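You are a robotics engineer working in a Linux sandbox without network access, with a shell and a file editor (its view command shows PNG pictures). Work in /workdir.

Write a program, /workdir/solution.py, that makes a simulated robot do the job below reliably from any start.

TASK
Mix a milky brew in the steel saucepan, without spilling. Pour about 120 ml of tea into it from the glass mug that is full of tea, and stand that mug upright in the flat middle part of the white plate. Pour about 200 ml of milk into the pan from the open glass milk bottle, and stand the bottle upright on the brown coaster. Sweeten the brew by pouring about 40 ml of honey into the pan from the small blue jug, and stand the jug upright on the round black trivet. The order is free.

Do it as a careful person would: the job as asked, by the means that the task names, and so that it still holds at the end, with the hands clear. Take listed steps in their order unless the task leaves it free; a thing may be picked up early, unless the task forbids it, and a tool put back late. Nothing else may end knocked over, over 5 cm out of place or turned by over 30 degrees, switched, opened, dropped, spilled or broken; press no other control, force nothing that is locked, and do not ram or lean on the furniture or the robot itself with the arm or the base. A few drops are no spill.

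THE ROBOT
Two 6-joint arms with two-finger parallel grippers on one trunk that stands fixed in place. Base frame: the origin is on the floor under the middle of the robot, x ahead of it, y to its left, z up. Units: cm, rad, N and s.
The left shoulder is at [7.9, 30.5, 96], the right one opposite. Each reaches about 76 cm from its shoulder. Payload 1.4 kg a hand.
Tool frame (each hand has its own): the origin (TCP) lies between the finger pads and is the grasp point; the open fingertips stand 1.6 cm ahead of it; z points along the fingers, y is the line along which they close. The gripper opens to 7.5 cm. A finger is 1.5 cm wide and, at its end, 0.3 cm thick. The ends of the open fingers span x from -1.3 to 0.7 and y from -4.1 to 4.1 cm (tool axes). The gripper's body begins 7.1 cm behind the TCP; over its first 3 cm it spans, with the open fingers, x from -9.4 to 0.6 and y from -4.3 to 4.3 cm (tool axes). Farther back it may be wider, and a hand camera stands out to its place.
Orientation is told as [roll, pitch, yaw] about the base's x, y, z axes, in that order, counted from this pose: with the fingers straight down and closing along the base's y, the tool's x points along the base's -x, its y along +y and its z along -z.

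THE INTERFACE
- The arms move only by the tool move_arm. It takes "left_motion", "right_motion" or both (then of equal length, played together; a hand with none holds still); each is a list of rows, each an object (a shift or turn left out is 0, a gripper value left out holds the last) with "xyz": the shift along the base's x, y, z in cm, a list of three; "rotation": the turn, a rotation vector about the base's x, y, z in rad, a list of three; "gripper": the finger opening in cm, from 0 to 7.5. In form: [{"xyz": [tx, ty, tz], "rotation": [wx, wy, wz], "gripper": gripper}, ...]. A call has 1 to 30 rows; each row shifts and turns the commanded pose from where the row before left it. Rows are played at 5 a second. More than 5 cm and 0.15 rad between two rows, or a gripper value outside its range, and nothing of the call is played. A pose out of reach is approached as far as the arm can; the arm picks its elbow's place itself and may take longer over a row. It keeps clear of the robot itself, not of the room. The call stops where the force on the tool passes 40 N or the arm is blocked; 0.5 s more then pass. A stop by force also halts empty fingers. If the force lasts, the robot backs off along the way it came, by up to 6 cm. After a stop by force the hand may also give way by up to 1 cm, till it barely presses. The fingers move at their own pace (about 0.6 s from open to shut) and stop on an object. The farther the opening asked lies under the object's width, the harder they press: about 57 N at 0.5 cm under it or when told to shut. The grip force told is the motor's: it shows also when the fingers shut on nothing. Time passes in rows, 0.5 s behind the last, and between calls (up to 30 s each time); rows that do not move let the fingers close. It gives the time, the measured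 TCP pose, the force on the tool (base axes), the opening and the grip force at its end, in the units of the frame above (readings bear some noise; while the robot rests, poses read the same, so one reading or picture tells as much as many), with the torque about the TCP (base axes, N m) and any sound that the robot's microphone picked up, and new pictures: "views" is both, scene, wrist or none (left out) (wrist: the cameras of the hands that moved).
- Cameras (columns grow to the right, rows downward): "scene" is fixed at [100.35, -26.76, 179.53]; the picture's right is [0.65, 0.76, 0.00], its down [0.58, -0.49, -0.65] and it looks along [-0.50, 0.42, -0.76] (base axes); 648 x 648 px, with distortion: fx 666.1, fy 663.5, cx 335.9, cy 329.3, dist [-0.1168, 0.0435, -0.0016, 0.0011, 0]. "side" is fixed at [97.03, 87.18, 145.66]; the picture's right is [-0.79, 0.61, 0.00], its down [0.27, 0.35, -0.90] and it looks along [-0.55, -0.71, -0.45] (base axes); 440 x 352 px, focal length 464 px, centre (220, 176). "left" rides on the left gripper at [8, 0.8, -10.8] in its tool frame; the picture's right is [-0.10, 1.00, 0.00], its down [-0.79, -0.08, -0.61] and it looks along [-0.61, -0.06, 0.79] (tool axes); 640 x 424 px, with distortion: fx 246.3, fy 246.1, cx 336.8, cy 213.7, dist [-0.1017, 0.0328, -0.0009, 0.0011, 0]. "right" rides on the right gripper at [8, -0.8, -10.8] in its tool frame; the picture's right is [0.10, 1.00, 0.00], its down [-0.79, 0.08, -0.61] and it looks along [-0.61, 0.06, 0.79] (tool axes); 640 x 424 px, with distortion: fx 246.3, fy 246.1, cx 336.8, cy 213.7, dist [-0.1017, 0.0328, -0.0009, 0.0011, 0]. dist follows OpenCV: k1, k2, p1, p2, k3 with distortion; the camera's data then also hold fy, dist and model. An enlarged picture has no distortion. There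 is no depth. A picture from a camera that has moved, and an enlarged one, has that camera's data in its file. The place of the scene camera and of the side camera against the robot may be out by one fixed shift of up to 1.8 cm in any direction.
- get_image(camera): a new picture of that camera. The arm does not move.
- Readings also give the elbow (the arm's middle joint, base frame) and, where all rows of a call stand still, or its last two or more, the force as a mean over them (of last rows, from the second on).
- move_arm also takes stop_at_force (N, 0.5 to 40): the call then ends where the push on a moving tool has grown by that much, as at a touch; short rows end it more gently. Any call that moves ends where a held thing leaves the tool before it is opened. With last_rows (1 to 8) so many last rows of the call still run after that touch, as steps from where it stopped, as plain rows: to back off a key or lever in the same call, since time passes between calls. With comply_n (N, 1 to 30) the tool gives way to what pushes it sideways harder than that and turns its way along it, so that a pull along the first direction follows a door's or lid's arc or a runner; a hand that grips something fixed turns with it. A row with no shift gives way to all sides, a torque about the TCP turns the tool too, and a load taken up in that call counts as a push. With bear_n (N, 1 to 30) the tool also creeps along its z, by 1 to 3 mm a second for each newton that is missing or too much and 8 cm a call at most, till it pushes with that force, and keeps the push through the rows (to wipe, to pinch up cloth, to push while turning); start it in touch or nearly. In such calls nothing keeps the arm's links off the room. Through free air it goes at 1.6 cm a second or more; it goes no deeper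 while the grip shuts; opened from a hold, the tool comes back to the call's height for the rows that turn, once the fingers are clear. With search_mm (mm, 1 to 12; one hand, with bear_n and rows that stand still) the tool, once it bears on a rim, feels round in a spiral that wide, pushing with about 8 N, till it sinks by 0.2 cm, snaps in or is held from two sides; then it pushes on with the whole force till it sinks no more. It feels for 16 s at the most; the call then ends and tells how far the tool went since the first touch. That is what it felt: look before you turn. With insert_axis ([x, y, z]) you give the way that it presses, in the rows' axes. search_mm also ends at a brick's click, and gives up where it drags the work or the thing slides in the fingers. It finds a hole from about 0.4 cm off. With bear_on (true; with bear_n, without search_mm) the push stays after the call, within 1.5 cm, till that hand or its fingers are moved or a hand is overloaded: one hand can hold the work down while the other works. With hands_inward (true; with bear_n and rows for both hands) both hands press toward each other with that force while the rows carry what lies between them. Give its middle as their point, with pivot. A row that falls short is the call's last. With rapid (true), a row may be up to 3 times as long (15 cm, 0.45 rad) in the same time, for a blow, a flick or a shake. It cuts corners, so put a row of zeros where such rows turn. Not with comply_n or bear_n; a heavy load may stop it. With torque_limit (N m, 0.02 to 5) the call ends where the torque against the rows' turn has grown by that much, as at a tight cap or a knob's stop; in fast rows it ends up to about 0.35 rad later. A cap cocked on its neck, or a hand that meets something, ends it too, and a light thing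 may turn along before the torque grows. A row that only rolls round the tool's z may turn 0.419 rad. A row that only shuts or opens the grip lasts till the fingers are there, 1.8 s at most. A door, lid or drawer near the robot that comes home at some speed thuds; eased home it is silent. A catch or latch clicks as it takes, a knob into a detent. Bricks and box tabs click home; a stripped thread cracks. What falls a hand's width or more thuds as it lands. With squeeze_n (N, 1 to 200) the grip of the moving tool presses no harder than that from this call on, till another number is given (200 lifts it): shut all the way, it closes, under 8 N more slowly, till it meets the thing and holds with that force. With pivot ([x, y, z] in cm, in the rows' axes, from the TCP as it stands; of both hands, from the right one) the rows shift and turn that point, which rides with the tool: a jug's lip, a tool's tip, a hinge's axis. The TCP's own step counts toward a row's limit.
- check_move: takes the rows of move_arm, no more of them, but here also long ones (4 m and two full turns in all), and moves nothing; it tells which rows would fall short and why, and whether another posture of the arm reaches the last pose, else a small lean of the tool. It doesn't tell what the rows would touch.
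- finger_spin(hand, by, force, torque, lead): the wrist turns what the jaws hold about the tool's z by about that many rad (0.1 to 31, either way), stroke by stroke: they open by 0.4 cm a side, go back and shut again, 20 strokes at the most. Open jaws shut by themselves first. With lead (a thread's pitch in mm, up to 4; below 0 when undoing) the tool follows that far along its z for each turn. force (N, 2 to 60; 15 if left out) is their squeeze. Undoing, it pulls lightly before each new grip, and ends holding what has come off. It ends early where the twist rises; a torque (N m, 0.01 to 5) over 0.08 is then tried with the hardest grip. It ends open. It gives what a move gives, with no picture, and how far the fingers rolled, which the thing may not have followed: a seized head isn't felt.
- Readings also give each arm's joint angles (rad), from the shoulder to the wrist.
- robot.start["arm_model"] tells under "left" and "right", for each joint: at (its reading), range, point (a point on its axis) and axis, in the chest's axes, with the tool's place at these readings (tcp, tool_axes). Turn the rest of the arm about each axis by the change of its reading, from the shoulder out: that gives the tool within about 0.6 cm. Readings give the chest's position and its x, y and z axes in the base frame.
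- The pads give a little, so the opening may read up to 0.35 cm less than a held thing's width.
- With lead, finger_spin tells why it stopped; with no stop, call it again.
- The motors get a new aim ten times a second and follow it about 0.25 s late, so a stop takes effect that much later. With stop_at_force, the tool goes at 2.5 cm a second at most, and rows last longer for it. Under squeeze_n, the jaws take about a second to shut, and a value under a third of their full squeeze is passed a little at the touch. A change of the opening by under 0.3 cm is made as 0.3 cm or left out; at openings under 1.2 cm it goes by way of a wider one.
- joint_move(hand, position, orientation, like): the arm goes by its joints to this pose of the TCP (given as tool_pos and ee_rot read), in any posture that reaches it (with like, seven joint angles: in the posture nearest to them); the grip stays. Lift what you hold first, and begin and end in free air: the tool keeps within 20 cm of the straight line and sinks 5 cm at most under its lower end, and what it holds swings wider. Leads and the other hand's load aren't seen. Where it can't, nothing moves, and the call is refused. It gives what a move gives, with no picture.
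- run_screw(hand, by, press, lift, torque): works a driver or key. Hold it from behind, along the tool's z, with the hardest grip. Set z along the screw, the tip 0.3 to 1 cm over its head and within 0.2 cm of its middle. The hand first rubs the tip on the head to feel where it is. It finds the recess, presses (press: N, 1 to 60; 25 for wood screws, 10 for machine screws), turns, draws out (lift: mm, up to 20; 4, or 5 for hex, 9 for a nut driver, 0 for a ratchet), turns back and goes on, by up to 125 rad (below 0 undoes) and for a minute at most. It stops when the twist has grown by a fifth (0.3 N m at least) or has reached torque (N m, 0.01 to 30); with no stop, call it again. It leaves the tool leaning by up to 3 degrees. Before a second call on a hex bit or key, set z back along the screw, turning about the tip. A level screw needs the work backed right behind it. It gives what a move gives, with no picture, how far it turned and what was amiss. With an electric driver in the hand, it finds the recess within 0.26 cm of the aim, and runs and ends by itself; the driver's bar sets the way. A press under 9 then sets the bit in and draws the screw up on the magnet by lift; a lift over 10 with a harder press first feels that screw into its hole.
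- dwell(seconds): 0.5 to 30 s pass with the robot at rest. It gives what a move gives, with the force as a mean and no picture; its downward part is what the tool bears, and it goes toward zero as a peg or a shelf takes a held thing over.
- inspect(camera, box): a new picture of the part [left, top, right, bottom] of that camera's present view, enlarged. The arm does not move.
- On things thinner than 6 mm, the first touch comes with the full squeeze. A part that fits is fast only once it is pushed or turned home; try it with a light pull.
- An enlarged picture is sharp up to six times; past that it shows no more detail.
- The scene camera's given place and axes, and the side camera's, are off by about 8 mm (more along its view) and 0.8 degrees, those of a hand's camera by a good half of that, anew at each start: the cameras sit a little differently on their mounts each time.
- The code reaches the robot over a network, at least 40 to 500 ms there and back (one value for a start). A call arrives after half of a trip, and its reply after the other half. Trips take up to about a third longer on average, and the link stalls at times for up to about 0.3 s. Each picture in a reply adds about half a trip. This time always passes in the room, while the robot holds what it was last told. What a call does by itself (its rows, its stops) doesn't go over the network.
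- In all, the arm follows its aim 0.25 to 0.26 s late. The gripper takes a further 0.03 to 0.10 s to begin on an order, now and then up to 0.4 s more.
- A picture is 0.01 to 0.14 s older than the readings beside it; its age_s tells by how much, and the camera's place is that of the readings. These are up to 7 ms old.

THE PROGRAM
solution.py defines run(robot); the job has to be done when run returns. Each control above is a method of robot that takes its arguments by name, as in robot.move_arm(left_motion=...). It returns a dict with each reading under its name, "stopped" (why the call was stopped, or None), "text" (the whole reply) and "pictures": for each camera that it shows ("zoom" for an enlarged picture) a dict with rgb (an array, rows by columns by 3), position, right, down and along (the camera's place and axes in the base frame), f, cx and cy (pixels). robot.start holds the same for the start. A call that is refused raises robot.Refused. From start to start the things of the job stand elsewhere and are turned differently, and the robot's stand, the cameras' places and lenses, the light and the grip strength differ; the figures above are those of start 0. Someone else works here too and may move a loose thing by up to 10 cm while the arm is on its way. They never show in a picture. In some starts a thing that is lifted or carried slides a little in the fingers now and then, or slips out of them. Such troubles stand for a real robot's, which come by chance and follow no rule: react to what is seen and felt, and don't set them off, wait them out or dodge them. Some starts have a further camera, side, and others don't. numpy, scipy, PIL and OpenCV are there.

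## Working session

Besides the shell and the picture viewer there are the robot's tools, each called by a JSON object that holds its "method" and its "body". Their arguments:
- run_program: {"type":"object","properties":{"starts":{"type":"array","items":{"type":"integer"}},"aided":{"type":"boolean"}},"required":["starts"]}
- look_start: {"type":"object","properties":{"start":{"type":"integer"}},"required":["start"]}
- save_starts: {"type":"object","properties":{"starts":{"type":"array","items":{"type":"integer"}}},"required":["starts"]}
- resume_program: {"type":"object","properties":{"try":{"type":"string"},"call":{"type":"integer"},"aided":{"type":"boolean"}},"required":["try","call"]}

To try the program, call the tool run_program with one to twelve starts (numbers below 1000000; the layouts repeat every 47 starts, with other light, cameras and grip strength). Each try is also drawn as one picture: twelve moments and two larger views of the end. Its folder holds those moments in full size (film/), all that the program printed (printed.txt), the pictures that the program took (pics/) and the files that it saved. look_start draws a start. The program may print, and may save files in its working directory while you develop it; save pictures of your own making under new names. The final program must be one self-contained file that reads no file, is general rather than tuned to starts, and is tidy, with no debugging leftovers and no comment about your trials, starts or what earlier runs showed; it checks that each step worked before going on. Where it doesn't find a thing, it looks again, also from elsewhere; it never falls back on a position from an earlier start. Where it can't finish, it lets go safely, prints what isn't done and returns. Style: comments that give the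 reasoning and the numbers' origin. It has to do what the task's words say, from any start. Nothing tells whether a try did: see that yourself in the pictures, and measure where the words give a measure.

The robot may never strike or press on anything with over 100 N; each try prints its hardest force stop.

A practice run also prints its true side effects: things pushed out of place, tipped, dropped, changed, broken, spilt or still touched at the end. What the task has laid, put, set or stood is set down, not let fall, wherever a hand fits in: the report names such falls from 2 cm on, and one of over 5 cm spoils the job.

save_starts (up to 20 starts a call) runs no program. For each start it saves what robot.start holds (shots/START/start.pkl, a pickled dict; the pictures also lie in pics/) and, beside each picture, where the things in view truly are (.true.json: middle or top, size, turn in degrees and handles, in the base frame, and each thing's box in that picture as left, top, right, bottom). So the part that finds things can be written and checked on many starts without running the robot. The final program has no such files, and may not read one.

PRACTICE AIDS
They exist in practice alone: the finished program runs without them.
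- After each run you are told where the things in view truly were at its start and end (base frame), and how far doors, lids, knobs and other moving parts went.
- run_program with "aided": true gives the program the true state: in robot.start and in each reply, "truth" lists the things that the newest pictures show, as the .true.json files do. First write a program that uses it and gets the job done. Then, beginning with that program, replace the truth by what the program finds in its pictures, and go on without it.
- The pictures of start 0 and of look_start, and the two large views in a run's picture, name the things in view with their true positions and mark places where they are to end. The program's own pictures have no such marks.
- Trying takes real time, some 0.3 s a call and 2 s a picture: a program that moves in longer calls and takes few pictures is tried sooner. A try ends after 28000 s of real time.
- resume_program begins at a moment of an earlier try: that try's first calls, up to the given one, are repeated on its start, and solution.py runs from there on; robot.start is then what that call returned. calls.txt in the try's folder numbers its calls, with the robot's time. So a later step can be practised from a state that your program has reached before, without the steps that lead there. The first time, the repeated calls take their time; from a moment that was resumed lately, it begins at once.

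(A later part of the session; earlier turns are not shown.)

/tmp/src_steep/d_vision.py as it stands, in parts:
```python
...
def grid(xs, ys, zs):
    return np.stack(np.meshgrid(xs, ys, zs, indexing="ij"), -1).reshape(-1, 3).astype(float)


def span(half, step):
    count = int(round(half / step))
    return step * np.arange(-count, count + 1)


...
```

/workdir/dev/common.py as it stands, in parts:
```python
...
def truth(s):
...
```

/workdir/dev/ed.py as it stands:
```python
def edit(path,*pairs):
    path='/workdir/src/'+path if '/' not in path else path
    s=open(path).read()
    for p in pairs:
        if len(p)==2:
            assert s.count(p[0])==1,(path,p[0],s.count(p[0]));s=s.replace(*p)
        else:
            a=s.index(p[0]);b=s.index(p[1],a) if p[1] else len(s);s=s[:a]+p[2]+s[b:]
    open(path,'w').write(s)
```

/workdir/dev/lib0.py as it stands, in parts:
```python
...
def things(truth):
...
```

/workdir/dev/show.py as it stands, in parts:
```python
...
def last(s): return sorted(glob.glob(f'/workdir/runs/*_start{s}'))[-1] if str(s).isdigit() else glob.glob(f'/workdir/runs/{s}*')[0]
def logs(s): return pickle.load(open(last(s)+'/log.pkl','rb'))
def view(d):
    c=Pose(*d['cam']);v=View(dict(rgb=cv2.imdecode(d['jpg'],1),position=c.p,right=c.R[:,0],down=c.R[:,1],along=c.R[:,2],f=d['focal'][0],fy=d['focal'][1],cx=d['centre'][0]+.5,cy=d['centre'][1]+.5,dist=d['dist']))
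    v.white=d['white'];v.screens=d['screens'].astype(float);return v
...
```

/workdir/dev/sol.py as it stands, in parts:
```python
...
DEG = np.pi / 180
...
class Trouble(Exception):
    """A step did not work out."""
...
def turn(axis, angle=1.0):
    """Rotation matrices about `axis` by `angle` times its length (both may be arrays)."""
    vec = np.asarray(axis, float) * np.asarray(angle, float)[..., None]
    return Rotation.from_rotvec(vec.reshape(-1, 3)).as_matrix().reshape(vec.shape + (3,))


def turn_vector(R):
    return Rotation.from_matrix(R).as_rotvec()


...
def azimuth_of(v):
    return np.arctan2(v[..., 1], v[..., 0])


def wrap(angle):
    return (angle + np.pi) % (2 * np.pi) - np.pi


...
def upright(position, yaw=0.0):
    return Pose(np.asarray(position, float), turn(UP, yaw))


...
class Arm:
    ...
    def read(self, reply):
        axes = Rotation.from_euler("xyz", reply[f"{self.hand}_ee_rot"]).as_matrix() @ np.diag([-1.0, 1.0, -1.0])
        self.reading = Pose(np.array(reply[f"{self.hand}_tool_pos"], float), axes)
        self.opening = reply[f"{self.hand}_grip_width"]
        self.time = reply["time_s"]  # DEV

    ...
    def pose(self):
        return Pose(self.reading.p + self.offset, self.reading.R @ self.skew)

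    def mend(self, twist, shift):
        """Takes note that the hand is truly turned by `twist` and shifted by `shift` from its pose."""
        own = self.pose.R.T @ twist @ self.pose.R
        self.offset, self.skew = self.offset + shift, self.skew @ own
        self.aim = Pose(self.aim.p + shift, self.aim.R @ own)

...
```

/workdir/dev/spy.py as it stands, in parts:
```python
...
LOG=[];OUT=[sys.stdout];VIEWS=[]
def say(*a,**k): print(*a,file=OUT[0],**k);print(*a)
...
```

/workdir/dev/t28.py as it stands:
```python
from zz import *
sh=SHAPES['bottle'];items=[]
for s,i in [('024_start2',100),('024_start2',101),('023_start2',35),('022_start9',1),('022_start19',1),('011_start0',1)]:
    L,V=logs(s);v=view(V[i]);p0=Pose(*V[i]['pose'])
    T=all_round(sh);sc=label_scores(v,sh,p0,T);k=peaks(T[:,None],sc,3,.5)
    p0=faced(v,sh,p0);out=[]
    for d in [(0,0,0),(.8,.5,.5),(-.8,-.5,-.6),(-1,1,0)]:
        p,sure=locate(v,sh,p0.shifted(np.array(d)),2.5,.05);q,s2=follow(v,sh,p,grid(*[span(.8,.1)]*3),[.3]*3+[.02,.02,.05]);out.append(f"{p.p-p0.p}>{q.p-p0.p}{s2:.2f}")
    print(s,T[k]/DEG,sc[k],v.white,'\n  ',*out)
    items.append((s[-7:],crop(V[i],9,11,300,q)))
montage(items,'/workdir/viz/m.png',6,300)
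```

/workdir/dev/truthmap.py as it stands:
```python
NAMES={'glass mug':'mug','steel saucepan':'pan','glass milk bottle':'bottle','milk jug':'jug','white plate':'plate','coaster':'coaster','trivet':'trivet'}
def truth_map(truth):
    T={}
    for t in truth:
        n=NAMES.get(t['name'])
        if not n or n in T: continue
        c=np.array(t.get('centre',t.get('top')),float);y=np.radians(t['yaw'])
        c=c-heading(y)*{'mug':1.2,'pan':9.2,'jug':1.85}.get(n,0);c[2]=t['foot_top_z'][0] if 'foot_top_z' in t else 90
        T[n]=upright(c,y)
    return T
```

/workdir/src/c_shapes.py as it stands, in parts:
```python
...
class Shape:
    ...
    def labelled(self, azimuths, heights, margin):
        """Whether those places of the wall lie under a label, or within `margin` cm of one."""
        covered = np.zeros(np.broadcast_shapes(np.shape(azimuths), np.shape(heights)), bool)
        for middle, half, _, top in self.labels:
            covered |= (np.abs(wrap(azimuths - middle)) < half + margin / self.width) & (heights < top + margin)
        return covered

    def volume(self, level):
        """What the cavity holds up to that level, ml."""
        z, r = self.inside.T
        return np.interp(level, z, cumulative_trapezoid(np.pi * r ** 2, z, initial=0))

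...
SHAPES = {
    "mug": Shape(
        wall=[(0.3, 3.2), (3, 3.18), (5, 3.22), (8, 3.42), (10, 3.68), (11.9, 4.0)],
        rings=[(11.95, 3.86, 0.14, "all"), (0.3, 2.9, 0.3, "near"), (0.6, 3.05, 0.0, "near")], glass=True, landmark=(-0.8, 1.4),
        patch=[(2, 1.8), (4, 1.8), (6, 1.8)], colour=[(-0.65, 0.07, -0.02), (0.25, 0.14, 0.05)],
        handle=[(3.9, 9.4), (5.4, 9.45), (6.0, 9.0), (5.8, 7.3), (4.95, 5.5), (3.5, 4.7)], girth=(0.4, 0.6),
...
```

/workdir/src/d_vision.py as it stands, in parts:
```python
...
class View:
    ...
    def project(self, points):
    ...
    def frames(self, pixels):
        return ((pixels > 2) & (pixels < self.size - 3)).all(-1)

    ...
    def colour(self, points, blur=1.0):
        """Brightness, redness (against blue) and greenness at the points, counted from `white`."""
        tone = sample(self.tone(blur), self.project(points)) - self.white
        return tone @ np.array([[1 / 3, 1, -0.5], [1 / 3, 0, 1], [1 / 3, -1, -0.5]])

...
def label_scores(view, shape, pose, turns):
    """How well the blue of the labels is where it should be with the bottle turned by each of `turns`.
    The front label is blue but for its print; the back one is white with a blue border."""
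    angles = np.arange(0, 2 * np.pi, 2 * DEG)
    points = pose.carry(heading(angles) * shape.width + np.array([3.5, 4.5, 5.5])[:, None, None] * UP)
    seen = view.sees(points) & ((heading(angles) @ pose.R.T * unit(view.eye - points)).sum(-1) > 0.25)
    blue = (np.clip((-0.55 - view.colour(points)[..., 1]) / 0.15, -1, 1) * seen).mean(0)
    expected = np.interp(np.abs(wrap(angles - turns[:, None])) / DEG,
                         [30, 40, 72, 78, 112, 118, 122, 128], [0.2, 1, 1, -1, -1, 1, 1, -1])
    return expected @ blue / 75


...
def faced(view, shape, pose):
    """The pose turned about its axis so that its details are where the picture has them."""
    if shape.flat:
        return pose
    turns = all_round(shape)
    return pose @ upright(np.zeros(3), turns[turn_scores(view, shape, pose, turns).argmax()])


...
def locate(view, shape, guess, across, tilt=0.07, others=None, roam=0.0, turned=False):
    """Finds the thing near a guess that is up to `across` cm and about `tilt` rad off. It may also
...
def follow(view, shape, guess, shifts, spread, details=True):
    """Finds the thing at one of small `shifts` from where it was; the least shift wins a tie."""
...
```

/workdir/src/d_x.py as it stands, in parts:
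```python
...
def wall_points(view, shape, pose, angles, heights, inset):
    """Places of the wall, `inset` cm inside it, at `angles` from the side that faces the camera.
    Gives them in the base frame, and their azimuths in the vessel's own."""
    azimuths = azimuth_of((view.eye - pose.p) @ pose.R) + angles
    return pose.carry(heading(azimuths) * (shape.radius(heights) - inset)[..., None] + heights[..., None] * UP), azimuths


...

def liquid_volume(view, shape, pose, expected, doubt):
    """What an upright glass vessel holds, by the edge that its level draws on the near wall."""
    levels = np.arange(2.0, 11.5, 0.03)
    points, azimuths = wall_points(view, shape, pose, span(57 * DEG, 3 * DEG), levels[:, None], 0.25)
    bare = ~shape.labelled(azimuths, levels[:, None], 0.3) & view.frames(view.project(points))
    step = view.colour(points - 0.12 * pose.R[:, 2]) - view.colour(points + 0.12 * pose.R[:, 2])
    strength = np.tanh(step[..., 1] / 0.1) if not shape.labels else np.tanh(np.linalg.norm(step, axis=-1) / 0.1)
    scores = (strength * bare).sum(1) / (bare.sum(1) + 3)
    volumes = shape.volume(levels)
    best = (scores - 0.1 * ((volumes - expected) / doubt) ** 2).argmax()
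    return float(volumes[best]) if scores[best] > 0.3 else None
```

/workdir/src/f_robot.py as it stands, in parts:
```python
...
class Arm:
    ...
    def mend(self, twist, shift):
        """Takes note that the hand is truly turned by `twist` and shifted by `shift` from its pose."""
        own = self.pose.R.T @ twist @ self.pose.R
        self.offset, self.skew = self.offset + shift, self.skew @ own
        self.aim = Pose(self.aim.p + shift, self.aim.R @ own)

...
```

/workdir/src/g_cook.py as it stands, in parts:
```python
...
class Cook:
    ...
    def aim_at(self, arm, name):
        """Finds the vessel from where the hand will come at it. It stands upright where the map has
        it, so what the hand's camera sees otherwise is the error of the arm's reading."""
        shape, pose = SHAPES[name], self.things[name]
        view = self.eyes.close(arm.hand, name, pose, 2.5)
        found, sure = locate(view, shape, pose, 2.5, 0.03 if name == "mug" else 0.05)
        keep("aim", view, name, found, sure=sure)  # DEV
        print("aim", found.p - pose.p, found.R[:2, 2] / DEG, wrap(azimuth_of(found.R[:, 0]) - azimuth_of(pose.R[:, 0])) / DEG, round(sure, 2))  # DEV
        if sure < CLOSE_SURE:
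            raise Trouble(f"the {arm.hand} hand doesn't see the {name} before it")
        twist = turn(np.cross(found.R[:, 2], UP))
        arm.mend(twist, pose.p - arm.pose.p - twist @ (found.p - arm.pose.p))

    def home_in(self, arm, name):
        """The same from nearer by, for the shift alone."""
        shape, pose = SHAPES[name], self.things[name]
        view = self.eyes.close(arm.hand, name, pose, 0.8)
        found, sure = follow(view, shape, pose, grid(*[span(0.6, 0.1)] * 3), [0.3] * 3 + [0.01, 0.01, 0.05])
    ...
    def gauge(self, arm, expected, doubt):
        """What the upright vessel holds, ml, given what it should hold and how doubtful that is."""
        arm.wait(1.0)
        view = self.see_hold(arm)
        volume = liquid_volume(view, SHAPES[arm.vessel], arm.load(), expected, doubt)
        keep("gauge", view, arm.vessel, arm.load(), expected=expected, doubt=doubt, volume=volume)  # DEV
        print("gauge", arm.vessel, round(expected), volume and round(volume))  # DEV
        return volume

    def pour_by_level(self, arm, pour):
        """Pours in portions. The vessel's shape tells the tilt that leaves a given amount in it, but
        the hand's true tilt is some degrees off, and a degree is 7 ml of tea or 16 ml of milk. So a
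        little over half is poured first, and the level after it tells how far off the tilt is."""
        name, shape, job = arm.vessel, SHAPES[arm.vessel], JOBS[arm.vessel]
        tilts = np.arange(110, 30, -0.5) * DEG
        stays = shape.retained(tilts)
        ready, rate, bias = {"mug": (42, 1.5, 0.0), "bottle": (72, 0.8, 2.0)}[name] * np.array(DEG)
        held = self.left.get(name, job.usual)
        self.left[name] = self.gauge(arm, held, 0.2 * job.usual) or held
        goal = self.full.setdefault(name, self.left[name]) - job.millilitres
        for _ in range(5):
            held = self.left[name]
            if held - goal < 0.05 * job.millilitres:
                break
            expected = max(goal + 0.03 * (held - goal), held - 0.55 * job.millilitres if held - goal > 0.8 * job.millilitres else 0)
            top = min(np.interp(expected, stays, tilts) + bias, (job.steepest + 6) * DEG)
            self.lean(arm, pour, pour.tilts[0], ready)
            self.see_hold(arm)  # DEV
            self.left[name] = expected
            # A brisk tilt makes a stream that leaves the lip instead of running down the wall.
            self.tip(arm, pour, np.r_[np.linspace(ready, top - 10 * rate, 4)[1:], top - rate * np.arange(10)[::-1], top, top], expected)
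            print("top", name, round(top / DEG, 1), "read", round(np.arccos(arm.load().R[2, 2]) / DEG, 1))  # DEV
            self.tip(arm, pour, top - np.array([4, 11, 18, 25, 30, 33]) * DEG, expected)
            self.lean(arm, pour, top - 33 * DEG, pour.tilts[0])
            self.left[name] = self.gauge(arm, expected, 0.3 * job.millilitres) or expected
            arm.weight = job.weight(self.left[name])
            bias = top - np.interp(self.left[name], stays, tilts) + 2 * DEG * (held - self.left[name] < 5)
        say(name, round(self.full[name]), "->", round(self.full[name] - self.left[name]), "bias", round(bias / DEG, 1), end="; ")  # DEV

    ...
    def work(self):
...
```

View /workdir/viz/m.png

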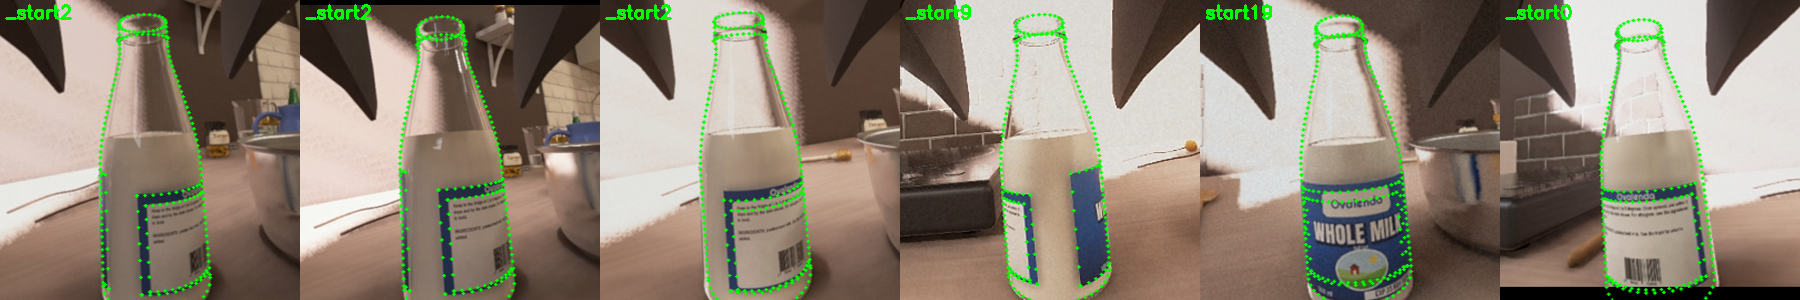

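```bash
cd /workdir/dev; export OMP_NUM_THREADS=1 OPENBLAS_NUM_THREADS=1; python3 - <<'E'
from ed import edit
edit('d_vision.py',
('''    The front label is blue but for its print; the back one is white with a blue border."""''','''    The front label has blue in every column; the back one is white with a blue border."""'''),
('np.array([3.5, 4.5, 5.5])[:, None, None]','np.linspace(2.6, 5.4, 8)[:, None, None]'),
('''    blue = (np.clip((-0.55 - view.colour(points)[..., 1]) / 0.15, -1, 1) * seen).mean(0)
    expected = np.interp(np.abs(wrap(angles - turns[:, None])) / DEG,
                         [30, 40, 72, 78, 112, 118, 122, 128], [0.2, 1, 1, -1, -1, 1, 1, -1])
''','''    blue = np.clip((-0.55 - np.sort(view.colour(points)[..., 1], axis=0)[1]) / 0.15, -1, 1) * seen.mean(0)
    expected = np.interp(np.abs(wrap(angles - turns[:, None])) / DEG, [72, 78, 114, 120, 122, 128], [1, -1, -1, 1, 1, -1])
'''))
edit('g_cook.py',
('''        found, sure = locate(view, shape, pose, 2.5, 0.03 if name == "mug" else 0.05)
''','''        found, sure = locate(view, shape, pose, 2.5, 0.03 if name == "mug" else 0.05)
        if shape.labels:
            found, sure = follow(view, shape, faced(view, shape, found), grid(*[span(0.9, 0.1)] * 3), [0.3] * 3 + [0.02, 0.02, 0.05])
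'''),
('''        arm.mend(twist, pose.p - arm.pose.p - twist @ (found.p - arm.pose.p))
''','''        arm.mend(twist, pose.p - arm.pose.p - twist @ (found.p - arm.pose.p))
        if name != "mug":  # whose clear handle shows better from above
            self.things[name] = upright(pose.p, azimuth_of(found.R[:, 0]))
            if shape.spout and np.linalg.norm(turn_vector(self.things[name].R @ pose.R.T)) > 8 * DEG:
                raise Trouble(f"the {name} is turned otherwise than it seemed")
'''),
('"bottle": (72, 0.8, 2.0)','"bottle": (72, 0.8, 5.0)'),
('for _ in range(5):\n            held','for _ in range(3):\n            held'))
edit('d_x.py',
('def liquid_volume',None,'''def liquid_volume(view, first, shape, pose, expected, doubt):
    """What an upright glass vessel holds, by the edge that its level draws on the near wall."""
    levels = np.arange(2.0, 11.5, 0.03)
    points, azimuths = wall_points(view, shape, pose, span(57 * DEG, 3 * DEG), levels[:, None], 0.25)
    bare = ~shape.labelled(azimuths, levels[:, None], 0.3) & view.frames(view.project(points))
    step = view.colour(points - 0.12 * pose.R[:, 2]) - view.colour(points + 0.12 * pose.R[:, 2])
    strength = np.tanh(step[..., 1] / 0.1) if not shape.labels else np.tanh(np.linalg.norm(step, axis=-1) / 0.1)
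    scores = (strength * bare).sum(1) / (bare.sum(1) + 3)
    if shape.labels:
        scores = scores - 0.5 * np.r_[np.zeros(10), np.maximum.accumulate(np.maximum(scores - 0.3, 0))[:-10]]
    volumes = shape.volume(levels)
    best = (scores - 0.1 * ((volumes - expected) / doubt) ** 2).argmax()
    return float(volumes[best]) if scores[best] > 0.2 else None
'''))
edit('g_cook.py',('liquid_volume(view, SHAPES','liquid_volume(view, None, SHAPES'))
E
cat > p11.py <<'E'
def main(robot):
    C=Cook(robot)
    _s=C.survey
    def survey():
        _s()
        if robot.truth and not hasattr(C,'told'):
            C.told=1
            for n,p in C.things.items(): print('map',n,p.p-robot.truth[n].p,round(wrap(azimuth_of(p.R[:,0])-azimuth_of(robot.truth[n].R[:,0]))/DEG))
    C.survey=survey
    C.work()
    say('t',round(max(a.time for a in C.arms.values())),'calls',len(LOG))
E
./build.sh spy.py p11.py; python3 t28.py | grep start | cut -c1-70
```

```text
024_start2 [358.1    0.   286.48] [0.73 0.7  0.66] [5.22 5.   4.83] 
024_start2 [358.1    0.   286.48] [0.72 0.68 0.64] [5.22 5.   4.83] 
023_start2 [262.61 200.54 229.18] [0.8  0.63 0.56] [5.12 4.9  4.73] 
022_start9 [272.15 219.63 300.8 ] [0.8  0.29 0.26] [5.27 5.05 4.86] 
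022_start19 [262.61 176.66 291.25] [0.42 0.29 0.24] [5.14 4.96 4.83] 
011_start0 [272.15 300.8  329.45] [0.8  0.67 0.65] [5.14 4.96 4.82] 
```

{"method": "run_program", "body": {"starts": [0,1,4,6,8,10], "aided": true}}

```text
start 0: the program ran to its end; ended at 547 s after 331 calls; force stops 0; side effects: saucepan was pushed out of place; picture: runs/025_start0/film.png
truly, at the start (base frame, cm): glass mug middle [51.1, 5.9, 96.1], turned -135.0 degrees; steel saucepan middle [57.0, 16.0, 96.2], turned -90.0 degrees; white plate top [44.9, -16.2, 90.8], turned -97.0 degrees; glass milk bottle middle [61.6, 47.4, 99.4], turned 92.0 degrees; coaster top [46.0, 52.7, 90.6], turned -179.0 degrees; milk jug middle [40.3, 22.8, 95.0], turned 63.0 degrees; trivet top [70.0, 2.0, 91.8], turned -90.0 degrees; teaspoon middle [45.0, -40.0, 90.7], turned 0.0 degrees; white plate middle [44.9, -16.2, 91.0], turned -97.0 degrees; coaster middle [46.0, 52.7, 90.3], turned -179.0 degrees; tea cupboard drawer middle [59.2, -37.5, 77.9], slid to 0.0 (shut 0.0, open 47.5); top drawer unit drawer middle [59.1, 25.0, 77.9], slid to 0.0 (shut 0.0, open 47.5); tea strainer middle [66.5, -25.0, 92.4], turned 82.0 degrees; second drawer unit drawer middle [59.1, 25.0, 63.5], slid to 0.0 (shut 0.0, open 47.5); ginger slice middle [69.8, -49.2, 91.7], turned -90.0 degrees; ginger slice middle [68.2, -53.7, 91.7], turned -43.0 degrees
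truly, at the end (base frame, cm): glass mug middle [43.8, -16.0, 96.9], turned 156.0 degrees; steel saucepan middle [44.2, 21.0, 96.2], turned -138.0 degrees; white plate top [44.9, -16.2, 90.8], turned -97.0 degrees; glass milk bottle middle [61.6, 47.4, 99.4], turned 92.0 degrees; coaster top [46.0, 52.7, 90.6], turned -179.0 degrees; milk jug middle [71.5, 0.7, 96.8], turned -38.0 degrees; trivet top [70.0, 2.0, 91.8], turned -90.0 degrees; coaster middle [46.0, 52.7, 90.3], turned -179.0 degrees; teaspoon middle [45.0, -40.0, 90.7], turned 0.0 degrees
truly, parts that move: tea cupboard drawer slides from 0 (shut) to 475 (open) mm: 0 at the start, 0 to 0 on the way, 0 at the end; top drawer unit drawer slides from 0 (shut) to 475 (open) mm: 0 at the start, 0 to 0 on the way, 0 at the end; second drawer unit drawer slides from 0 (shut) to 475 (open) mm: 0 at the start, 0 to 0 on the way, 0 at the end
jug top 88.9; mug 209 -> 129 bias 0.6; Not done: bottle
t 546 calls 331

start 1: the program ran to its end; ended at 228 s after 155 calls; force stops 0; side effects: milk jug is still touched; picture: runs/025_start1/film.png
truly, at the start (base frame, cm): glass mug middle [51.1, -14.1, 96.1], turned -135.0 degrees; steel saucepan middle [57.0, -4.0, 96.2], turned -90.0 degrees; white plate top [46.7, -38.1, 90.8], turned -100.0 degrees; glass milk bottle middle [51.9, 38.1, 99.4], turned -1.0 degrees; coaster top [40.3, 28.5, 90.6], turned -175.0 degrees; milk jug middle [38.4, -11.1, 95.0], turned -98.0 degrees; trivet top [77.1, -11.6, 91.8], turned 87.0 degrees; coaster middle [40.3, 28.5, 90.3], turned -175.0 degrees; white plate middle [46.7, -38.1, 91.0], turned -100.0 degrees; teaspoon middle [45.0, -60.0, 90.7], turned 0.0 degrees; tea strainer middle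 [66.5, -45.0, 92.4], turned 82.0 degrees; top drawer unit drawer middle [59.1, 5.0, 77.9], slid to 0.0 (shut 0.0, open 47.5); tea cupboard drawer middle [59.2, -57.5, 77.9], slid to 0.0 (shut 0.0, open 47.5); cooktop plus key middle [67.8, 47.6, 95.8], slid to -0.0 (shut 0.0, open 0.2); cooktop minus key middle [67.8, 52.7, 95.8], slid to -0.0 (shut 0.0, open 0.2)
truly, at the end (base frame, cm): glass mug middle [51.1, -14.1, 96.1], turned -135.0 degrees; steel saucepan middle [57.0, -4.0, 96.2], turned -90.0 degrees; white plate top [46.7, -38.1, 90.8], turned -100.0 degrees; glass milk bottle middle [51.9, 38.1, 99.4], turned -1.0 degrees; coaster top [40.3, 28.5, 90.6], turned -175.0 degrees; milk jug middle [37.2, 5.1, 100.2], turned -68.0 degrees; trivet top [77.1, -11.6, 91.8], turned 87.0 degrees; coaster middle [40.3, 28.5, 90.3], turned -175.0 degrees; top drawer unit drawer middle [59.1, 5.0, 77.9], slid to 0.0 (shut 0.0, open 47.5); white plate middle [46.7, -38.1, 91.0], turned -100.0 degrees; teaspoon middle [45.0, -60.0, 90.7], turned 0.0 degrees
truly, parts that move: top drawer unit drawer slides from 0 (shut) to 475 (open) mm: 0 at the start, 0 to 0 on the way, 0 at the end; tea cupboard drawer slides from 0 (shut) to 475 (open) mm: 0 at the start, 0 to 0 on the way, 0 at the end; cooktop plus key slides from 0 (shut) to 2 (open) mm: -0 at the start, -0 to -0 on the way, -0 at the end; cooktop minus key slides from 0 (shut) to 2 (open) mm: -0 at the start, -0 to -0 on the way, -0 at the end; second drawer unit drawer slides from 0 (shut) to 475 (open) mm: 0 at the start, 0 to 0 on the way, 0 at the end
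held like this, the jug can't be tilted over the pan
the left arm finds no clear way
the left arm finds no clear way
the left arm finds no clear way
the left arm finds no clear way
the left arm finds no clear way
the left arm finds no clear way
the left arm finds no clear way
the left arm finds no clear way
the left arm finds no clear way
the left arm finds no clear way
the left arm finds no clear way
the left arm finds no clear way
the left arm finds no clear way
the left arm finds no clear way
the left arm finds no clear way
the left arm finds no clear way
the left arm finds no clear way
the left arm finds no clear way
the left arm finds no clear way
the left arm finds no clear way
the left arm finds no clear way
the left arm finds no clear way
Not done: jug
Not done: mug
Not done: bottle
t 228 calls 155

start 4: the program ran to its end; ended at 895 s after 584 calls; force stops 0; side effects: none; picture: runs/025_start4/film.png
truly, at the start (base frame, cm): glass mug middle [56.1, 10.9, 96.1], turned -135.0 degrees; steel saucepan middle [62.0, 21.0, 96.2], turned -90.0 degrees; white plate top [54.0, -12.3, 90.8], turned -3.0 degrees; glass milk bottle middle [60.0, 58.2, 99.4], turned 71.0 degrees; coaster top [45.4, 49.4, 90.6], turned -102.0 degrees; milk jug middle [44.3, 31.1, 95.0], turned 115.0 degrees; trivet top [75.0, 7.0, 91.8], turned -90.0 degrees; teaspoon middle [50.0, -35.0, 90.7], turned 0.0 degrees; coaster middle [45.4, 49.4, 90.3], turned -102.0 degrees; white plate middle [54.0, -12.3, 91.0], turned -3.0 degrees; top drawer unit drawer middle [64.1, 30.0, 77.9], slid to 0.0 (shut 0.0, open 47.5); tea cupboard drawer middle [64.2, -32.5, 77.9], slid to 0.0 (shut 0.0, open 47.5); second drawer unit drawer middle [64.1, 30.0, 63.5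], slid to 0.0 (shut 0.0, open 47.5); tea strainer middle [71.5, -20.0, 92.4], turned 82.0 degrees
truly, at the end (base frame, cm): glass mug middle [53.1, -12.8, 96.9], turned 157.0 degrees; steel saucepan middle [61.5, 21.0, 96.2], turned -92.0 degrees; white plate top [54.0, -12.3, 90.8], turned -3.0 degrees; glass milk bottle middle [47.8, 45.3, 100.0], turned -3.0 degrees; coaster top [47.8, 49.6, 90.6], turned -97.0 degrees; milk jug middle [73.5, 7.1, 96.8], turned -3.0 degrees; trivet top [75.0, 7.0, 91.8], turned -90.0 degrees; coaster middle [47.8, 49.6, 90.3], turned -97.0 degrees; teaspoon middle [50.0, -35.0, 90.7], turned 0.0 degrees
truly, parts that move: top drawer unit drawer slides from 0 (shut) to 475 (open) mm: 0 at the start, 0 to 0 on the way, 0 at the end; tea cupboard drawer slides from 0 (shut) to 475 (open) mm: 0 at the start, 0 to 0 on the way, 0 at the end; second drawer unit drawer slides from 0 (shut) to 475 (open) mm: 0 at the start, 0 to 0 on the way, 0 at the end; cooktop plus key slides from 0 (shut) to 2 (open) mm: -0 at the start, -0 to -0 on the way, -0 at the end; pan cupboard drawer slides from 0 (shut) to 475 (open) mm: 0 at the start, 0 to 0 on the way, 0 at the end; cooktop minus key slides from 0 (shut) to 2 (open) mm: -0 at the start, -0 to -0 on the way, -0 at the end
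mug 195 -> 122 bias 2.9; the right arm was stopped: stopped in row 10 (right hand): the arm was blocked; the commanded pose is now the measured one
jug top 83.8; bottle 329 -> 212 bias 8.4; the left hand doesn't see the bottle before it
the left hand has lost sight of the bottle
not where it was: coaster, bottle
the left arm finds no clear way
Traceback (most recent call last):
  File "solution.py", line 220, in sweep
    R = turn(UP, swing) @ turn(turn_vector(axes[1] @ axes[0].T), t) @ axes[0]
                               ~~~~~~~~~~~^^^^^^^^^^^^^^^^^^^^^
  File "solution.py", line 37, in turn_vector
    return Rotation.from_matrix(R).as_rotvec()
           ~~~~~~~~~~~~~~~~~~~~^^^
  File "scipy/spatial/transform/_rotation.pyx", line 1143, in scipy.spatial.transform._rotation.Rotation.from_matrix
ValueError: Non-positive determinant (left-handed or null coordinate frame) in rotation matrix 0: [[-0.  0. -0.]
 [ 0. -0.  0.]
 [ 0. -0.  0.]].

start 6: the program ran to its end; ended at 635 s after 432 calls; force stops 0; side effects: none; picture: runs/025_start6/film.png
truly, at the start (base frame, cm): glass mug middle [51.1, 5.9, 96.1], turned -135.0 degrees; steel saucepan middle [57.0, 16.0, 96.2], turned -90.0 degrees; white plate top [49.0, -11.0, 90.8], turned -90.0 degrees; glass milk bottle middle [56.1, 52.9, 99.4], turned -27.0 degrees; coaster top [43.2, 49.0, 90.6], turned 108.0 degrees; milk jug middle [39.8, 20.4, 95.0], turned 105.0 degrees; trivet top [70.0, 2.0, 91.8], turned -90.0 degrees; coaster middle [43.2, 49.0, 90.3], turned 108.0 degrees; white plate middle [49.0, -11.0, 91.0], turned -90.0 degrees; tea cupboard drawer middle [59.2, -37.5, 77.9], slid to 0.0 (shut 0.0, open 47.5); top drawer unit drawer middle [59.1, 25.0, 77.9], slid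 to 0.0 (shut 0.0, open 47.5); tea strainer middle [66.5, -25.0, 92.4], turned 82.0 degrees; second drawer unit drawer middle [59.1, 25.0, 63.5], slid to 0.0 (shut 0.0, open 47.5); ginger slice middle [69.8, -49.2, 91.7], turned -90.0 degrees; ginger slice middle [68.2, -53.7, 91.7], turned -43.0 degrees
truly, at the end (base frame, cm): glass mug middle [47.9, -10.1, 96.9], turned 156.0 degrees; steel saucepan middle [57.2, 15.9, 96.2], turned -89.0 degrees; white plate top [49.0, -11.0, 90.8], turned -90.0 degrees; glass milk bottle middle [42.7, 41.8, 99.7], turned 49.0 degrees; milk jug middle [70.4, 0.3, 96.8], turned 34.0 degrees; trivet top [70.0, 2.0, 91.8], turned -90.0 degrees; coaster middle [43.3, 49.1, 90.3], turned 109.0 degrees; teaspoon middle [45.0, -40.0, 90.7], turned 0.0 degrees
truly, parts that move: tea cupboard drawer slides from 0 (shut) to 475 (open) mm: 0 at the start, 0 to 0 on the way, 0 at the end; top drawer unit drawer slides from 0 (shut) to 475 (open) mm: 0 at the start, 0 to 0 on the way, 0 at the end; second drawer unit drawer slides from 0 (shut) to 475 (open) mm: 0 at the start, 0 to 0 on the way, 0 at the end; cooktop plus key slides from 0 (shut) to 2 (open) mm: -0 at the start, -0 to -0 on the way, -0 at the end; cooktop minus key slides from 0 (shut) to 2 (open) mm: -0 at the start, -0 to -0 on the way, -0 at the end; cooktop power key slides from 0 (shut) to 2 (open) mm: -0 at the start, -0 to -0 on the way, -0 at the end
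jug top 93.3; mug 195 -> 141 bias -0.4; not where it was: pan, coaster
bottle 338 -> 205 bias 5.8; not where it was: pan
t 635 calls 432

start 8: the program ran to its end; ended at 579 s after 339 calls; force stops 0; side effects: spilled 178 ml or g; something was spilt; picture: runs/025_start8/film.png
truly, at the start (base frame, cm): glass mug middle [51.1, -24.1, 96.1], turned -135.0 degrees; steel saucepan middle [57.0, -14.0, 96.2], turned -90.0 degrees; white plate top [49.0, -41.0, 90.8], turned -90.0 degrees; glass milk bottle middle [40.3, 14.3, 99.4], turned 174.0 degrees; coaster top [46.1, 27.3, 90.6], turned -68.0 degrees; milk jug middle [38.9, -9.5, 95.0], turned 70.0 degrees; trivet top [70.0, -28.0, 91.8], turned -90.0 degrees; coaster middle [46.1, 27.3, 90.3], turned -68.0 degrees; white plate middle [49.0, -41.0, 91.0], turned -90.0 degrees; cooktop plus key middle [67.8, 37.6, 95.8], slid to -0.0 (shut 0.0, open 0.2); trivet middle [70.0, -28.0, 90.9], turned -90.0 degrees; top drawer unit drawer middle [59.1, -5.0, 77.9], slid to 0.0 (shut 0.0, open 47.5); cooktop minus key middle [67.8, 42.7, 95.8], slid to -0.0 (shut 0.0, open 0.2); pan cupboard drawer middle [59.2, 57.5, 77.9], slid to 0.0 (shut 0.0, open 47.5); tea strainer middle [66.5, -55.0, 92.4], turned 82.0 degrees; teaspoon middle [45.0, -70.0, 90.7], turned 0.0 degrees
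truly, at the end (base frame, cm): glass mug middle [48.2, -41.3, 96.9], turned -167.0 degrees; steel saucepan middle [57.2, -14.1, 96.2], turned -89.0 degrees; white plate top [49.0, -41.0, 90.8], turned -90.0 degrees; glass milk bottle middle [47.3, 24.9, 100.0], turned -132.0 degrees; coaster top [46.2, 27.5, 90.6], turned -68.0 degrees; milk jug middle [71.8, -27.4, 96.8], turned 9.0 degrees; trivet top [70.0, -28.0, 91.8], turned -90.0 degrees; white plate middle [49.0, -41.0, 91.0], turned -90.0 degrees; teaspoon middle [45.0, -70.0, 90.7], turned 0.0 degrees; coaster middle [46.2, 27.5, 90.3], turned -68.0 degrees
truly, parts that move: cooktop plus key slides from 0 (shut) to 2 (open) mm: -0 at the start, -0 to -0 on the way, -0 at the end; top drawer unit drawer slides from 0 (shut) to 475 (open) mm: 0 at the start, 0 to 0 on the way, 0 at the end; cooktop minus key slides from 0 (shut) to 2 (open) mm: -0 at the start, -0 to -0 on the way, -0 at the end; pan cupboard drawer slides from 0 (shut) to 475 (open) mm: 0 at the start, 0 to 0 on the way, 0 at the end; second drawer unit drawer slides from 0 (shut) to 475 (open) mm: 0 at the start, 0 to 0 on the way, 0 at the end; tea cupboard drawer slides from 0 (shut) to 475 (open) mm: 0 at the start, 0 to 0 on the way, 0 at the end; cooktop power key slides from 0 (shut) to 2 (open) mm: -0 at the start, -0 to -0 on the way, -0 at the end
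jug top 82.9; mug 196 -> 116 bias 1.3; bottle 330 -> 193 bias 11.1; Not done: bottle
t 574 calls 339

start 10: the program ran to its end; ended at 905 s after 609 calls; force stops 0; side effects: coaster was pushed out of place; saucepan is still touched; milk is still touched; picture: runs/025_start10/film.png
truly, at the start (base frame, cm): glass mug middle [51.1, -4.1, 96.1], turned -135.0 degrees; steel saucepan middle [57.0, 6.0, 96.2], turned -90.0 degrees; white plate top [48.7, -27.6, 90.8], turned 174.0 degrees; glass milk bottle middle [48.4, 45.2, 99.4], turned -175.0 degrees; coaster top [40.7, 32.0, 90.6], turned -107.0 degrees; milk jug middle [39.3, 14.8, 95.0], turned 115.0 degrees; trivet top [70.0, -8.0, 91.8], turned -90.0 degrees; coaster middle [40.7, 32.0, 90.3], turned -107.0 degrees; white plate middle [48.7, -27.6, 91.0], turned 174.0 degrees; teaspoon middle [45.0, -50.0, 90.7], turned 0.0 degrees; top drawer unit drawer middle [59.1, 15.0, 77.9], slid to 0.0 (shut 0.0, open 47.5); tea cupboard drawer middle [59.2, -47.5, 77.9], slid to 0.0 (shut 0.0, open 47.5); tea strainer middle [66.5, -35.0, 92.4], turned 82.0 degrees; second drawer unit drawer middle [59.1, 15.0, 63.5], slid to 0.0 (shut 0.0, open 47.5)
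truly, at the end (base frame, cm): glass mug middle [47.4, -28.1, 96.9], turned -171.0 degrees; steel saucepan middle [58.3, 3.7, 96.2], turned -96.0 degrees; white plate top [48.7, -27.6, 90.8], turned 173.0 degrees; glass milk bottle middle [51.1, 22.7, 100.2], turned 29.0 degrees; coaster top [52.5, 25.2, 90.6], turned -135.0 degrees; milk jug middle [71.4, -7.1, 96.8], turned 14.0 degrees; trivet top [70.0, -8.0, 91.8], turned -90.0 degrees; coaster middle [52.5, 25.2, 90.3], turned -135.0 degrees; teaspoon middle [45.0, -50.0, 90.7], turned 0.0 degrees; trivet middle [70.0, -8.0, 90.9], turned -90.0 degrees; dried flower middle [87.7, 22.3, 90.6], turned -90.0 degrees; wooden spoon middle [78.0, 46.5, 90.8], turned 2.0 degrees; cooktop plus key middle [67.8, 57.6, 95.8], slid to -0.0 (shut 0.0, open 0.2); white plate middle [48.7, -27.6, 91.0], turned 173.0 degrees; dried flower middle [94.6, 22.8, 90.6], turned -90.0 degrees
truly, parts that move: top drawer unit drawer slides from 0 (shut) to 475 (open) mm: 0 at the start, 0 to 0 on the way, 0 at the end; tea cupboard drawer slides from 0 (shut) to 475 (open) mm: 0 at the start, 0 to 0 on the way, 0 at the end; second drawer unit drawer slides from 0 (shut) to 475 (open) mm: 0 at the start, 0 to 0 on the way, 0 at the end; cooktop plus key slides from 0 (shut) to 2 (open) mm: -0 at the start, -0 to -0 on the way, -0 at the end; cooktop minus key slides from 0 (shut) to 2 (open) mm: -0 at the start, -0 to -0 on the way, -0 at the end
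jug top 98.0; mug 194 -> 123 bias 3.4; bottle 327 -> 193 bias 0.3; not where it was: coaster
not where it was: bottle
not where it was: coaster
solution.py:621: RuntimeWarning: Mean of empty slice.
  field = sample(view.edges(np.clip(slack * view.scale(points.mean(0)), 1, 10)), pixels)
  ret = um.true_divide(
Traceback (most recent call last):
  File "solution.py", line 855, in slid_down
    scores = match(view, pose.carry(points[marks]), tangents[marks] @ pose.R.T, -drops[:, None] * pose.R[:, 2], 0.05)
  File "solution.py", line 621, in match
    field = sample(view.edges(np.clip(slack * view.scale(points.mean(0)), 1, 10)), pixels)
                   ~~~~~~~~~~^^^^^^^^^^^^^^^^^^^^^^^^^^^^^^^^^^^^^^^^^^^^^^^^^^^^
  File "solution.py", line 564, in edges
    blur = round(blur * 2) / 2
           ~~~~~^^^^^^^^^^
ValueError: cannot convert float NaN to integer
```

```bash
cd /workdir/dev; python3 - <<'E'
from ed import edit
edit('f_robot.py',
('own = self.pose.R.T @ twist @ self.pose.R','own = turn(turn_vector(twist) @ self.pose.R)'))
E
cd ../runs; grep -v '^   #' 025_start1/out.txt | cut -c1-130 | sed -n '14,48p'; echo; grep -v '^   #' 025_start0/out.txt | cut -c1-130 | sed -n '14,200p' | grep -v "^hold jug\|^home"
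```

```text
map mug [ 1.37 -0.7   0.  ] -2
errand jug -0.87 left 8.5 False [39.71  2.09 90.  ]
travel room 3.0 1
aim [-1.17  1.32  0.69] [ 1.38 -1.25] -1.7492470425324815 0.97
home [0.05 0.15 0.12] [0.12 0.03] 1.0
home [-0.17  0.01 -0.04] [ 0.02 -0.02] 1.0
home [-0.04  0.23  0.04] [ 0.05 -0.1 ] 0.99
shut jug 5.98
hold jug [ 0.03  0.04 -0.03] [0.06 0.26 0.01] 1.06 5.98
hold jug [ 0.04  0.02 -0.  ] [ 0.18  0.16 -0.05] 1.07 5.98
hold jug [0.04 0.01 0.  ] [ 0.19  0.16 -0.03] 1.05 5.98
put jug [39.71  2.09 90.  ] 2.19
travel room 2.7 1
hold jug [ 0.05  0.05 -0.01] [-0.06  0.09  0.19] 1.05 5.98
load scene [-0.45  0.44  0.  ] [-1.24  3.03] [ 0.08 -0.51] 0.87
down [-0.28  0.14 -0.25] [0.17 0.09] 0.7
travel room 3.0 1
confirm jug scene [ 0.15 -0.15  0.  ] 2.500239957963631 0.92
errand jug -0.38 left 8.9 True [39.71  2.09 90.  ]
travel room 3.0 1
aim [-0.44 -0.29  0.11] [-0.51 -0.54] -1.5396475405912555 0.98
home [-0.01 -0.01 -0.13] [0.01 0.05] 0.98
home [ 0.    0.07 -0.22] [0.06 0.17] 1.0
home [-0.04  0.02 -0.2 ] [0.05 0.34] 0.94
shut jug 6.01
hold jug [-0.02 -0.01 -0.04] [ 0.29 -0.14 -0.08] 1.04 6.01
hold jug [-0.03 -0.04 -0.05] [ 0.41 -0.37 -0.31] 1.01 6.01
hold jug [-0.03 -0.05 -0.06] [ 0.41 -0.44 -0.67] 1.01 6.01
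pour jug -0.2
held like this, the jug can't be tilted over the pan
hold jug [-0.07 -0.02 -0.07] [ 0.28 -0.55 -0.97] 1.03 6.01
put jug [39.58  2.08 90.  ] 2.07
travel room -1.0 1
the left arm finds no clear way
hold jug [-0.11 -0.01 -0.07] [ 0.2  -0.58 -1.2 ] 1.04 6.01

map mug [0.4  0.49 0.  ] -3
doubt mug scene 0.55 [ 0.07 -0.2   0.  ] 1.0
errand jug 0.71 left 8.9 True [39.73 21.46 90.  ]
travel room 2.4 1
doubt mug scene 0.55 [ 0.04 -0.19  0.  ] 1.0
aim [-1.02  0.32  0.22] [4.81 1.76] 4.496340630870254 0.96
shut jug 5.96
pour jug 1.36
travel room 1.9 1
doubt mug scene 0.6 [ 0.1  -0.15  0.  ] 1.0
load scene [-0.36  0.61  0.16] [-16.49  -2.39] [-14.28  -0.17] 0.88
amber 57 57.0 0.04
amber 59 58.4 0.16
amber 61 60.6 0.09
amber 63 62.4 0.05
amber 65 64.2 0.04
amber 67 66.6 0.02
amber 69 68.5 0.15
amber 71 70.8 0.5
top jug 88.9 read 91.0
jug top 88.9
put jug [39.73 21.46 90.  ] 2.17
travel room 1.9 1
doubt mug scene 0.59 [ 0.09 -0.16  0.  ] 1.0
load scene [ 0.13 -0.01  0.  ] [-0.27 -1.03] [0.11 0.15] 0.72
down [ 0.04 -0.27 -0.12] [-1.1   0.78] -4.6
travel room 3.0 1
confirm jug scene [-0.28  0.2   0.  ] 2.3564884066136234 0.89
doubt mug scene 0.55 [ 0.05 -0.18  0.  ] 1.0
errand jug 1.97 left 8.4 False None
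travel room 3.0 1
doubt mug scene 0.56 [ 0.04 -0.19  0.  ] 1.0
aim [0.71 0.26 0.17] [-2.7  -0.09] -0.04069881041969291 1.03
shut jug 6.08
put jug [70.44  2.44 91.8 ] 2.15
travel room 2.4 3
doubt mug scene 0.57 [ 0.06 -0.19  0.  ] 1.0
doubt mug scene 0.62 [ 0.04 -0.19 -0.  ] 0.64
doubt mug scene 0.59 [-0.02 -0.19  0.  ] 0.69
load scene [ 0.68 -0.51  0.15] [-10.24   8.71] [-9.85 10.02] 0.91
down [ 0.5  -0.89  0.28] [-2.07  3.31] -5.2
travel room 2.1 1
confirm jug scene [-0.22  0.55  0.  ] 2.2691912210473477 0.82
doubt pan scene 0.34 [-0.61 -0.91  0.  ] 0.91
doubt mug scene 0.88 [ 0.88 -0.4  -0.  ] 1.0
errand mug 2.05 left 6.0 True None
travel room 2.1 3
aim [0.06 0.1  0.32] [1.45 0.24] 1.4379828287404135 0.75
shut mug 7.11
hold mug -0.06 [0.56 0.48] 7.11
hold mug -0.06 [0.61 0.53] 7.11
hold mug -0.06 [0.61 0.53] 7.11
pour mug 2.02
travel room 2.3 3
doubt pan scene 0.69 [-0.12 -0.3  -0.  ] 0.75
hold mug -0.03 [0.66 0.51] 7.11
load scene [-0.37  0.41  0.  ] [-1.39  2.65] [-0.22  1.01] 0.9
hold mug -0.03 [0.66 0.5 ] 7.11
gauge mug 205 209
hold mug -0.24 [0.6 0.5] 7.11
top mug 60.0 read 60.3
hold mug -0.03 [0.68 0.5 ] 7.11
gauge mug 143 158
hold mug -0.48 [0.6  0.41] 6.92
top mug 68.9 read 69.4
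hold mug -0.33 [0.74 0.55] 6.89
gauge mug 91 80
mug 209 -> 129 bias 0.6
hold mug -0.33 [0.73 0.55] 6.89
put mug [ 45.54 -16.07  90.8 ] 2.2
travel room 2.1 3
doubt pan scene 0.62 [-0.06 -0.28  0.  ] 0.76
hold mug -0.33 [0.59 0.37] 6.89
load scene [ 0.99 -0.91  0.  ] [ 2.  -0.3] [1.25 1.25] 0.92
down [ 0.17 -0.56  0.44] [-0.46  2.51] -2.6
travel room 2.0 1
confirm mug scene [-0.08  0.16  0.  ] -3.835729445569908 0.98
errand bottle -1.58 left 10.8 True None
Not done: bottle
t 546 calls 331
```

```bash
cd /workdir/dev; export OMP_NUM_THREADS=1 OPENBLAS_NUM_THREADS=1; cat > moves.py <<'E'
from show import *
exec(open('truthmap.py').read())
def moves(r,skip=()):
    L,V=logs(r);last={}
    for i,(k,kw,rep) in enumerate(L):
        T=truth_map(rep.get('truth') or [])
        for n,p in T.items():
            if n in skip: continue
            if n in last:
                j,q=last[n];d=np.linalg.norm(p.p-q.p);y=wrap(azimuth_of(p.R[:,0])-azimuth_of(q.R[:,0]))/DEG
                if d>.45 or abs(y)>2.5: print(f'  {n} #{j+1}-{i+1}',p.p-q.p,round(y))
            last[n]=i,p
if __name__=='__main__':
    for r in sys.argv[1].split(','): print(r);moves(r,('jug','mug','bottle'))
E
python3 moves.py 0,4,6,8,10 | head -40; cd ../runs; for s in 024_start2 025_start{0,1,4,6,8,10}; do echo $s $(grep "^hand" $s/out.txt | head -2 | sed 's/\] \[-1[0-9].*/]/') $(grep "^map pan" $s/out.txt); done
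```

```text
0
  pan #182-183 [-0.64 -0.42  0.  ] 4
  pan #200-201 [-0.84  0.38 -0.3 ] -6
  pan #201-202 [-4.5   1.98  0.3 ] -44
4
  coaster #452-453 [-0.4  0.4  0. ] -3
  coaster #529-530 [ 2.8 -0.2  0. ] 8
6
8
10
  coaster #385-386 [1.  0.2 0. ] 0
  coaster #391-392 [ 0.6 -0.7  0. ] 1
  coaster #425-426 [ 1.5 -0.2  0. ] -11
  coaster #438-439 [ 0.3 -1.1  0. ] 0
  coaster #457-458 [0.9 0.1 0. ] 0
  coaster #465-466 [-0.5  0.   0. ] 5
  coaster #524-525 [ 0.7 -0.1  0. ] -6
  coaster #537-538 [ 0.1 -0.8  0. ] 1
  coaster #538-539 [-0.5 -0.2  0. ] 0
  coaster #559-560 [1.3 0.  0. ] 0
  coaster #560-561 [-0.1  0.5  0. ] 0
  coaster #565-566 [ 0.2 -0.5  0. ] 1
  coaster #567-568 [-0.7  0.2  0. ] 8
  coaster #596-597 [ 2.5 -0.9  0. ] -19
  pan #602-603 [ 2.02 -1.75  0.  ] -7
  coaster #602-603 [ 2.4 -1.5  0. ] -6
024_start2 hand left [0.07 0.53 1.82] [ 0.34 -0.96 -0.15] hand right [-2.92 1.78 3.03] [ 0.71 -1.48 -0.02] map pan [0.41 0.47 0. ] 0
025_start0 hand left [ 0.37 -1.89 1.95] [-2.72 -0.24 -0.03] hand right [ 1.11 -0.78 -0.44] [-2.04 0.13 -0. ] map pan [0.36 0.13 0. ] 171
025_start1 hand left [ 1.5 -1.45 -0.78] [-0.43 1.46 0.1 ] hand right [ 1.21 1.03 -3.15] [-0.58 -0.62 -0.12] map pan [ 1.58 -0.36 0. ] -2
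025_start4 hand left [-0.23 -0.32 -4.2 ] [-0.43 -2.02 0.02] hand right [-0.76 0.89 0.88] [-0.91 -4.56 -0.06] map pan [ 0.72 -0.08 0. ] 0
025_start6 hand left [ 2.92 1.18 -1.04] [-0.96 1.62 0.04] hand right [-1.6 -3.07 0.75] [-0.86 0.56 -0.07] map pan [0.88 0. 0. ] 0
025_start8 hand left [ 4.05 0.46 -4.59] [ 1.38 0.22 -0.2 ] hand right [-3.16 -1.87 0.23] [ 0.92 -0.37 -0.21] map pan [-0.03 -0.39 0. ] -3
025_start10 hand left [-0.37 -1.04 1.14] [ 0.47 -0.41 -0.16] hand right [-2.65 2.52 0.74] [ 0.15 1.27 -0.32] map pan [-0.58 -0.36 0. ] 0
```

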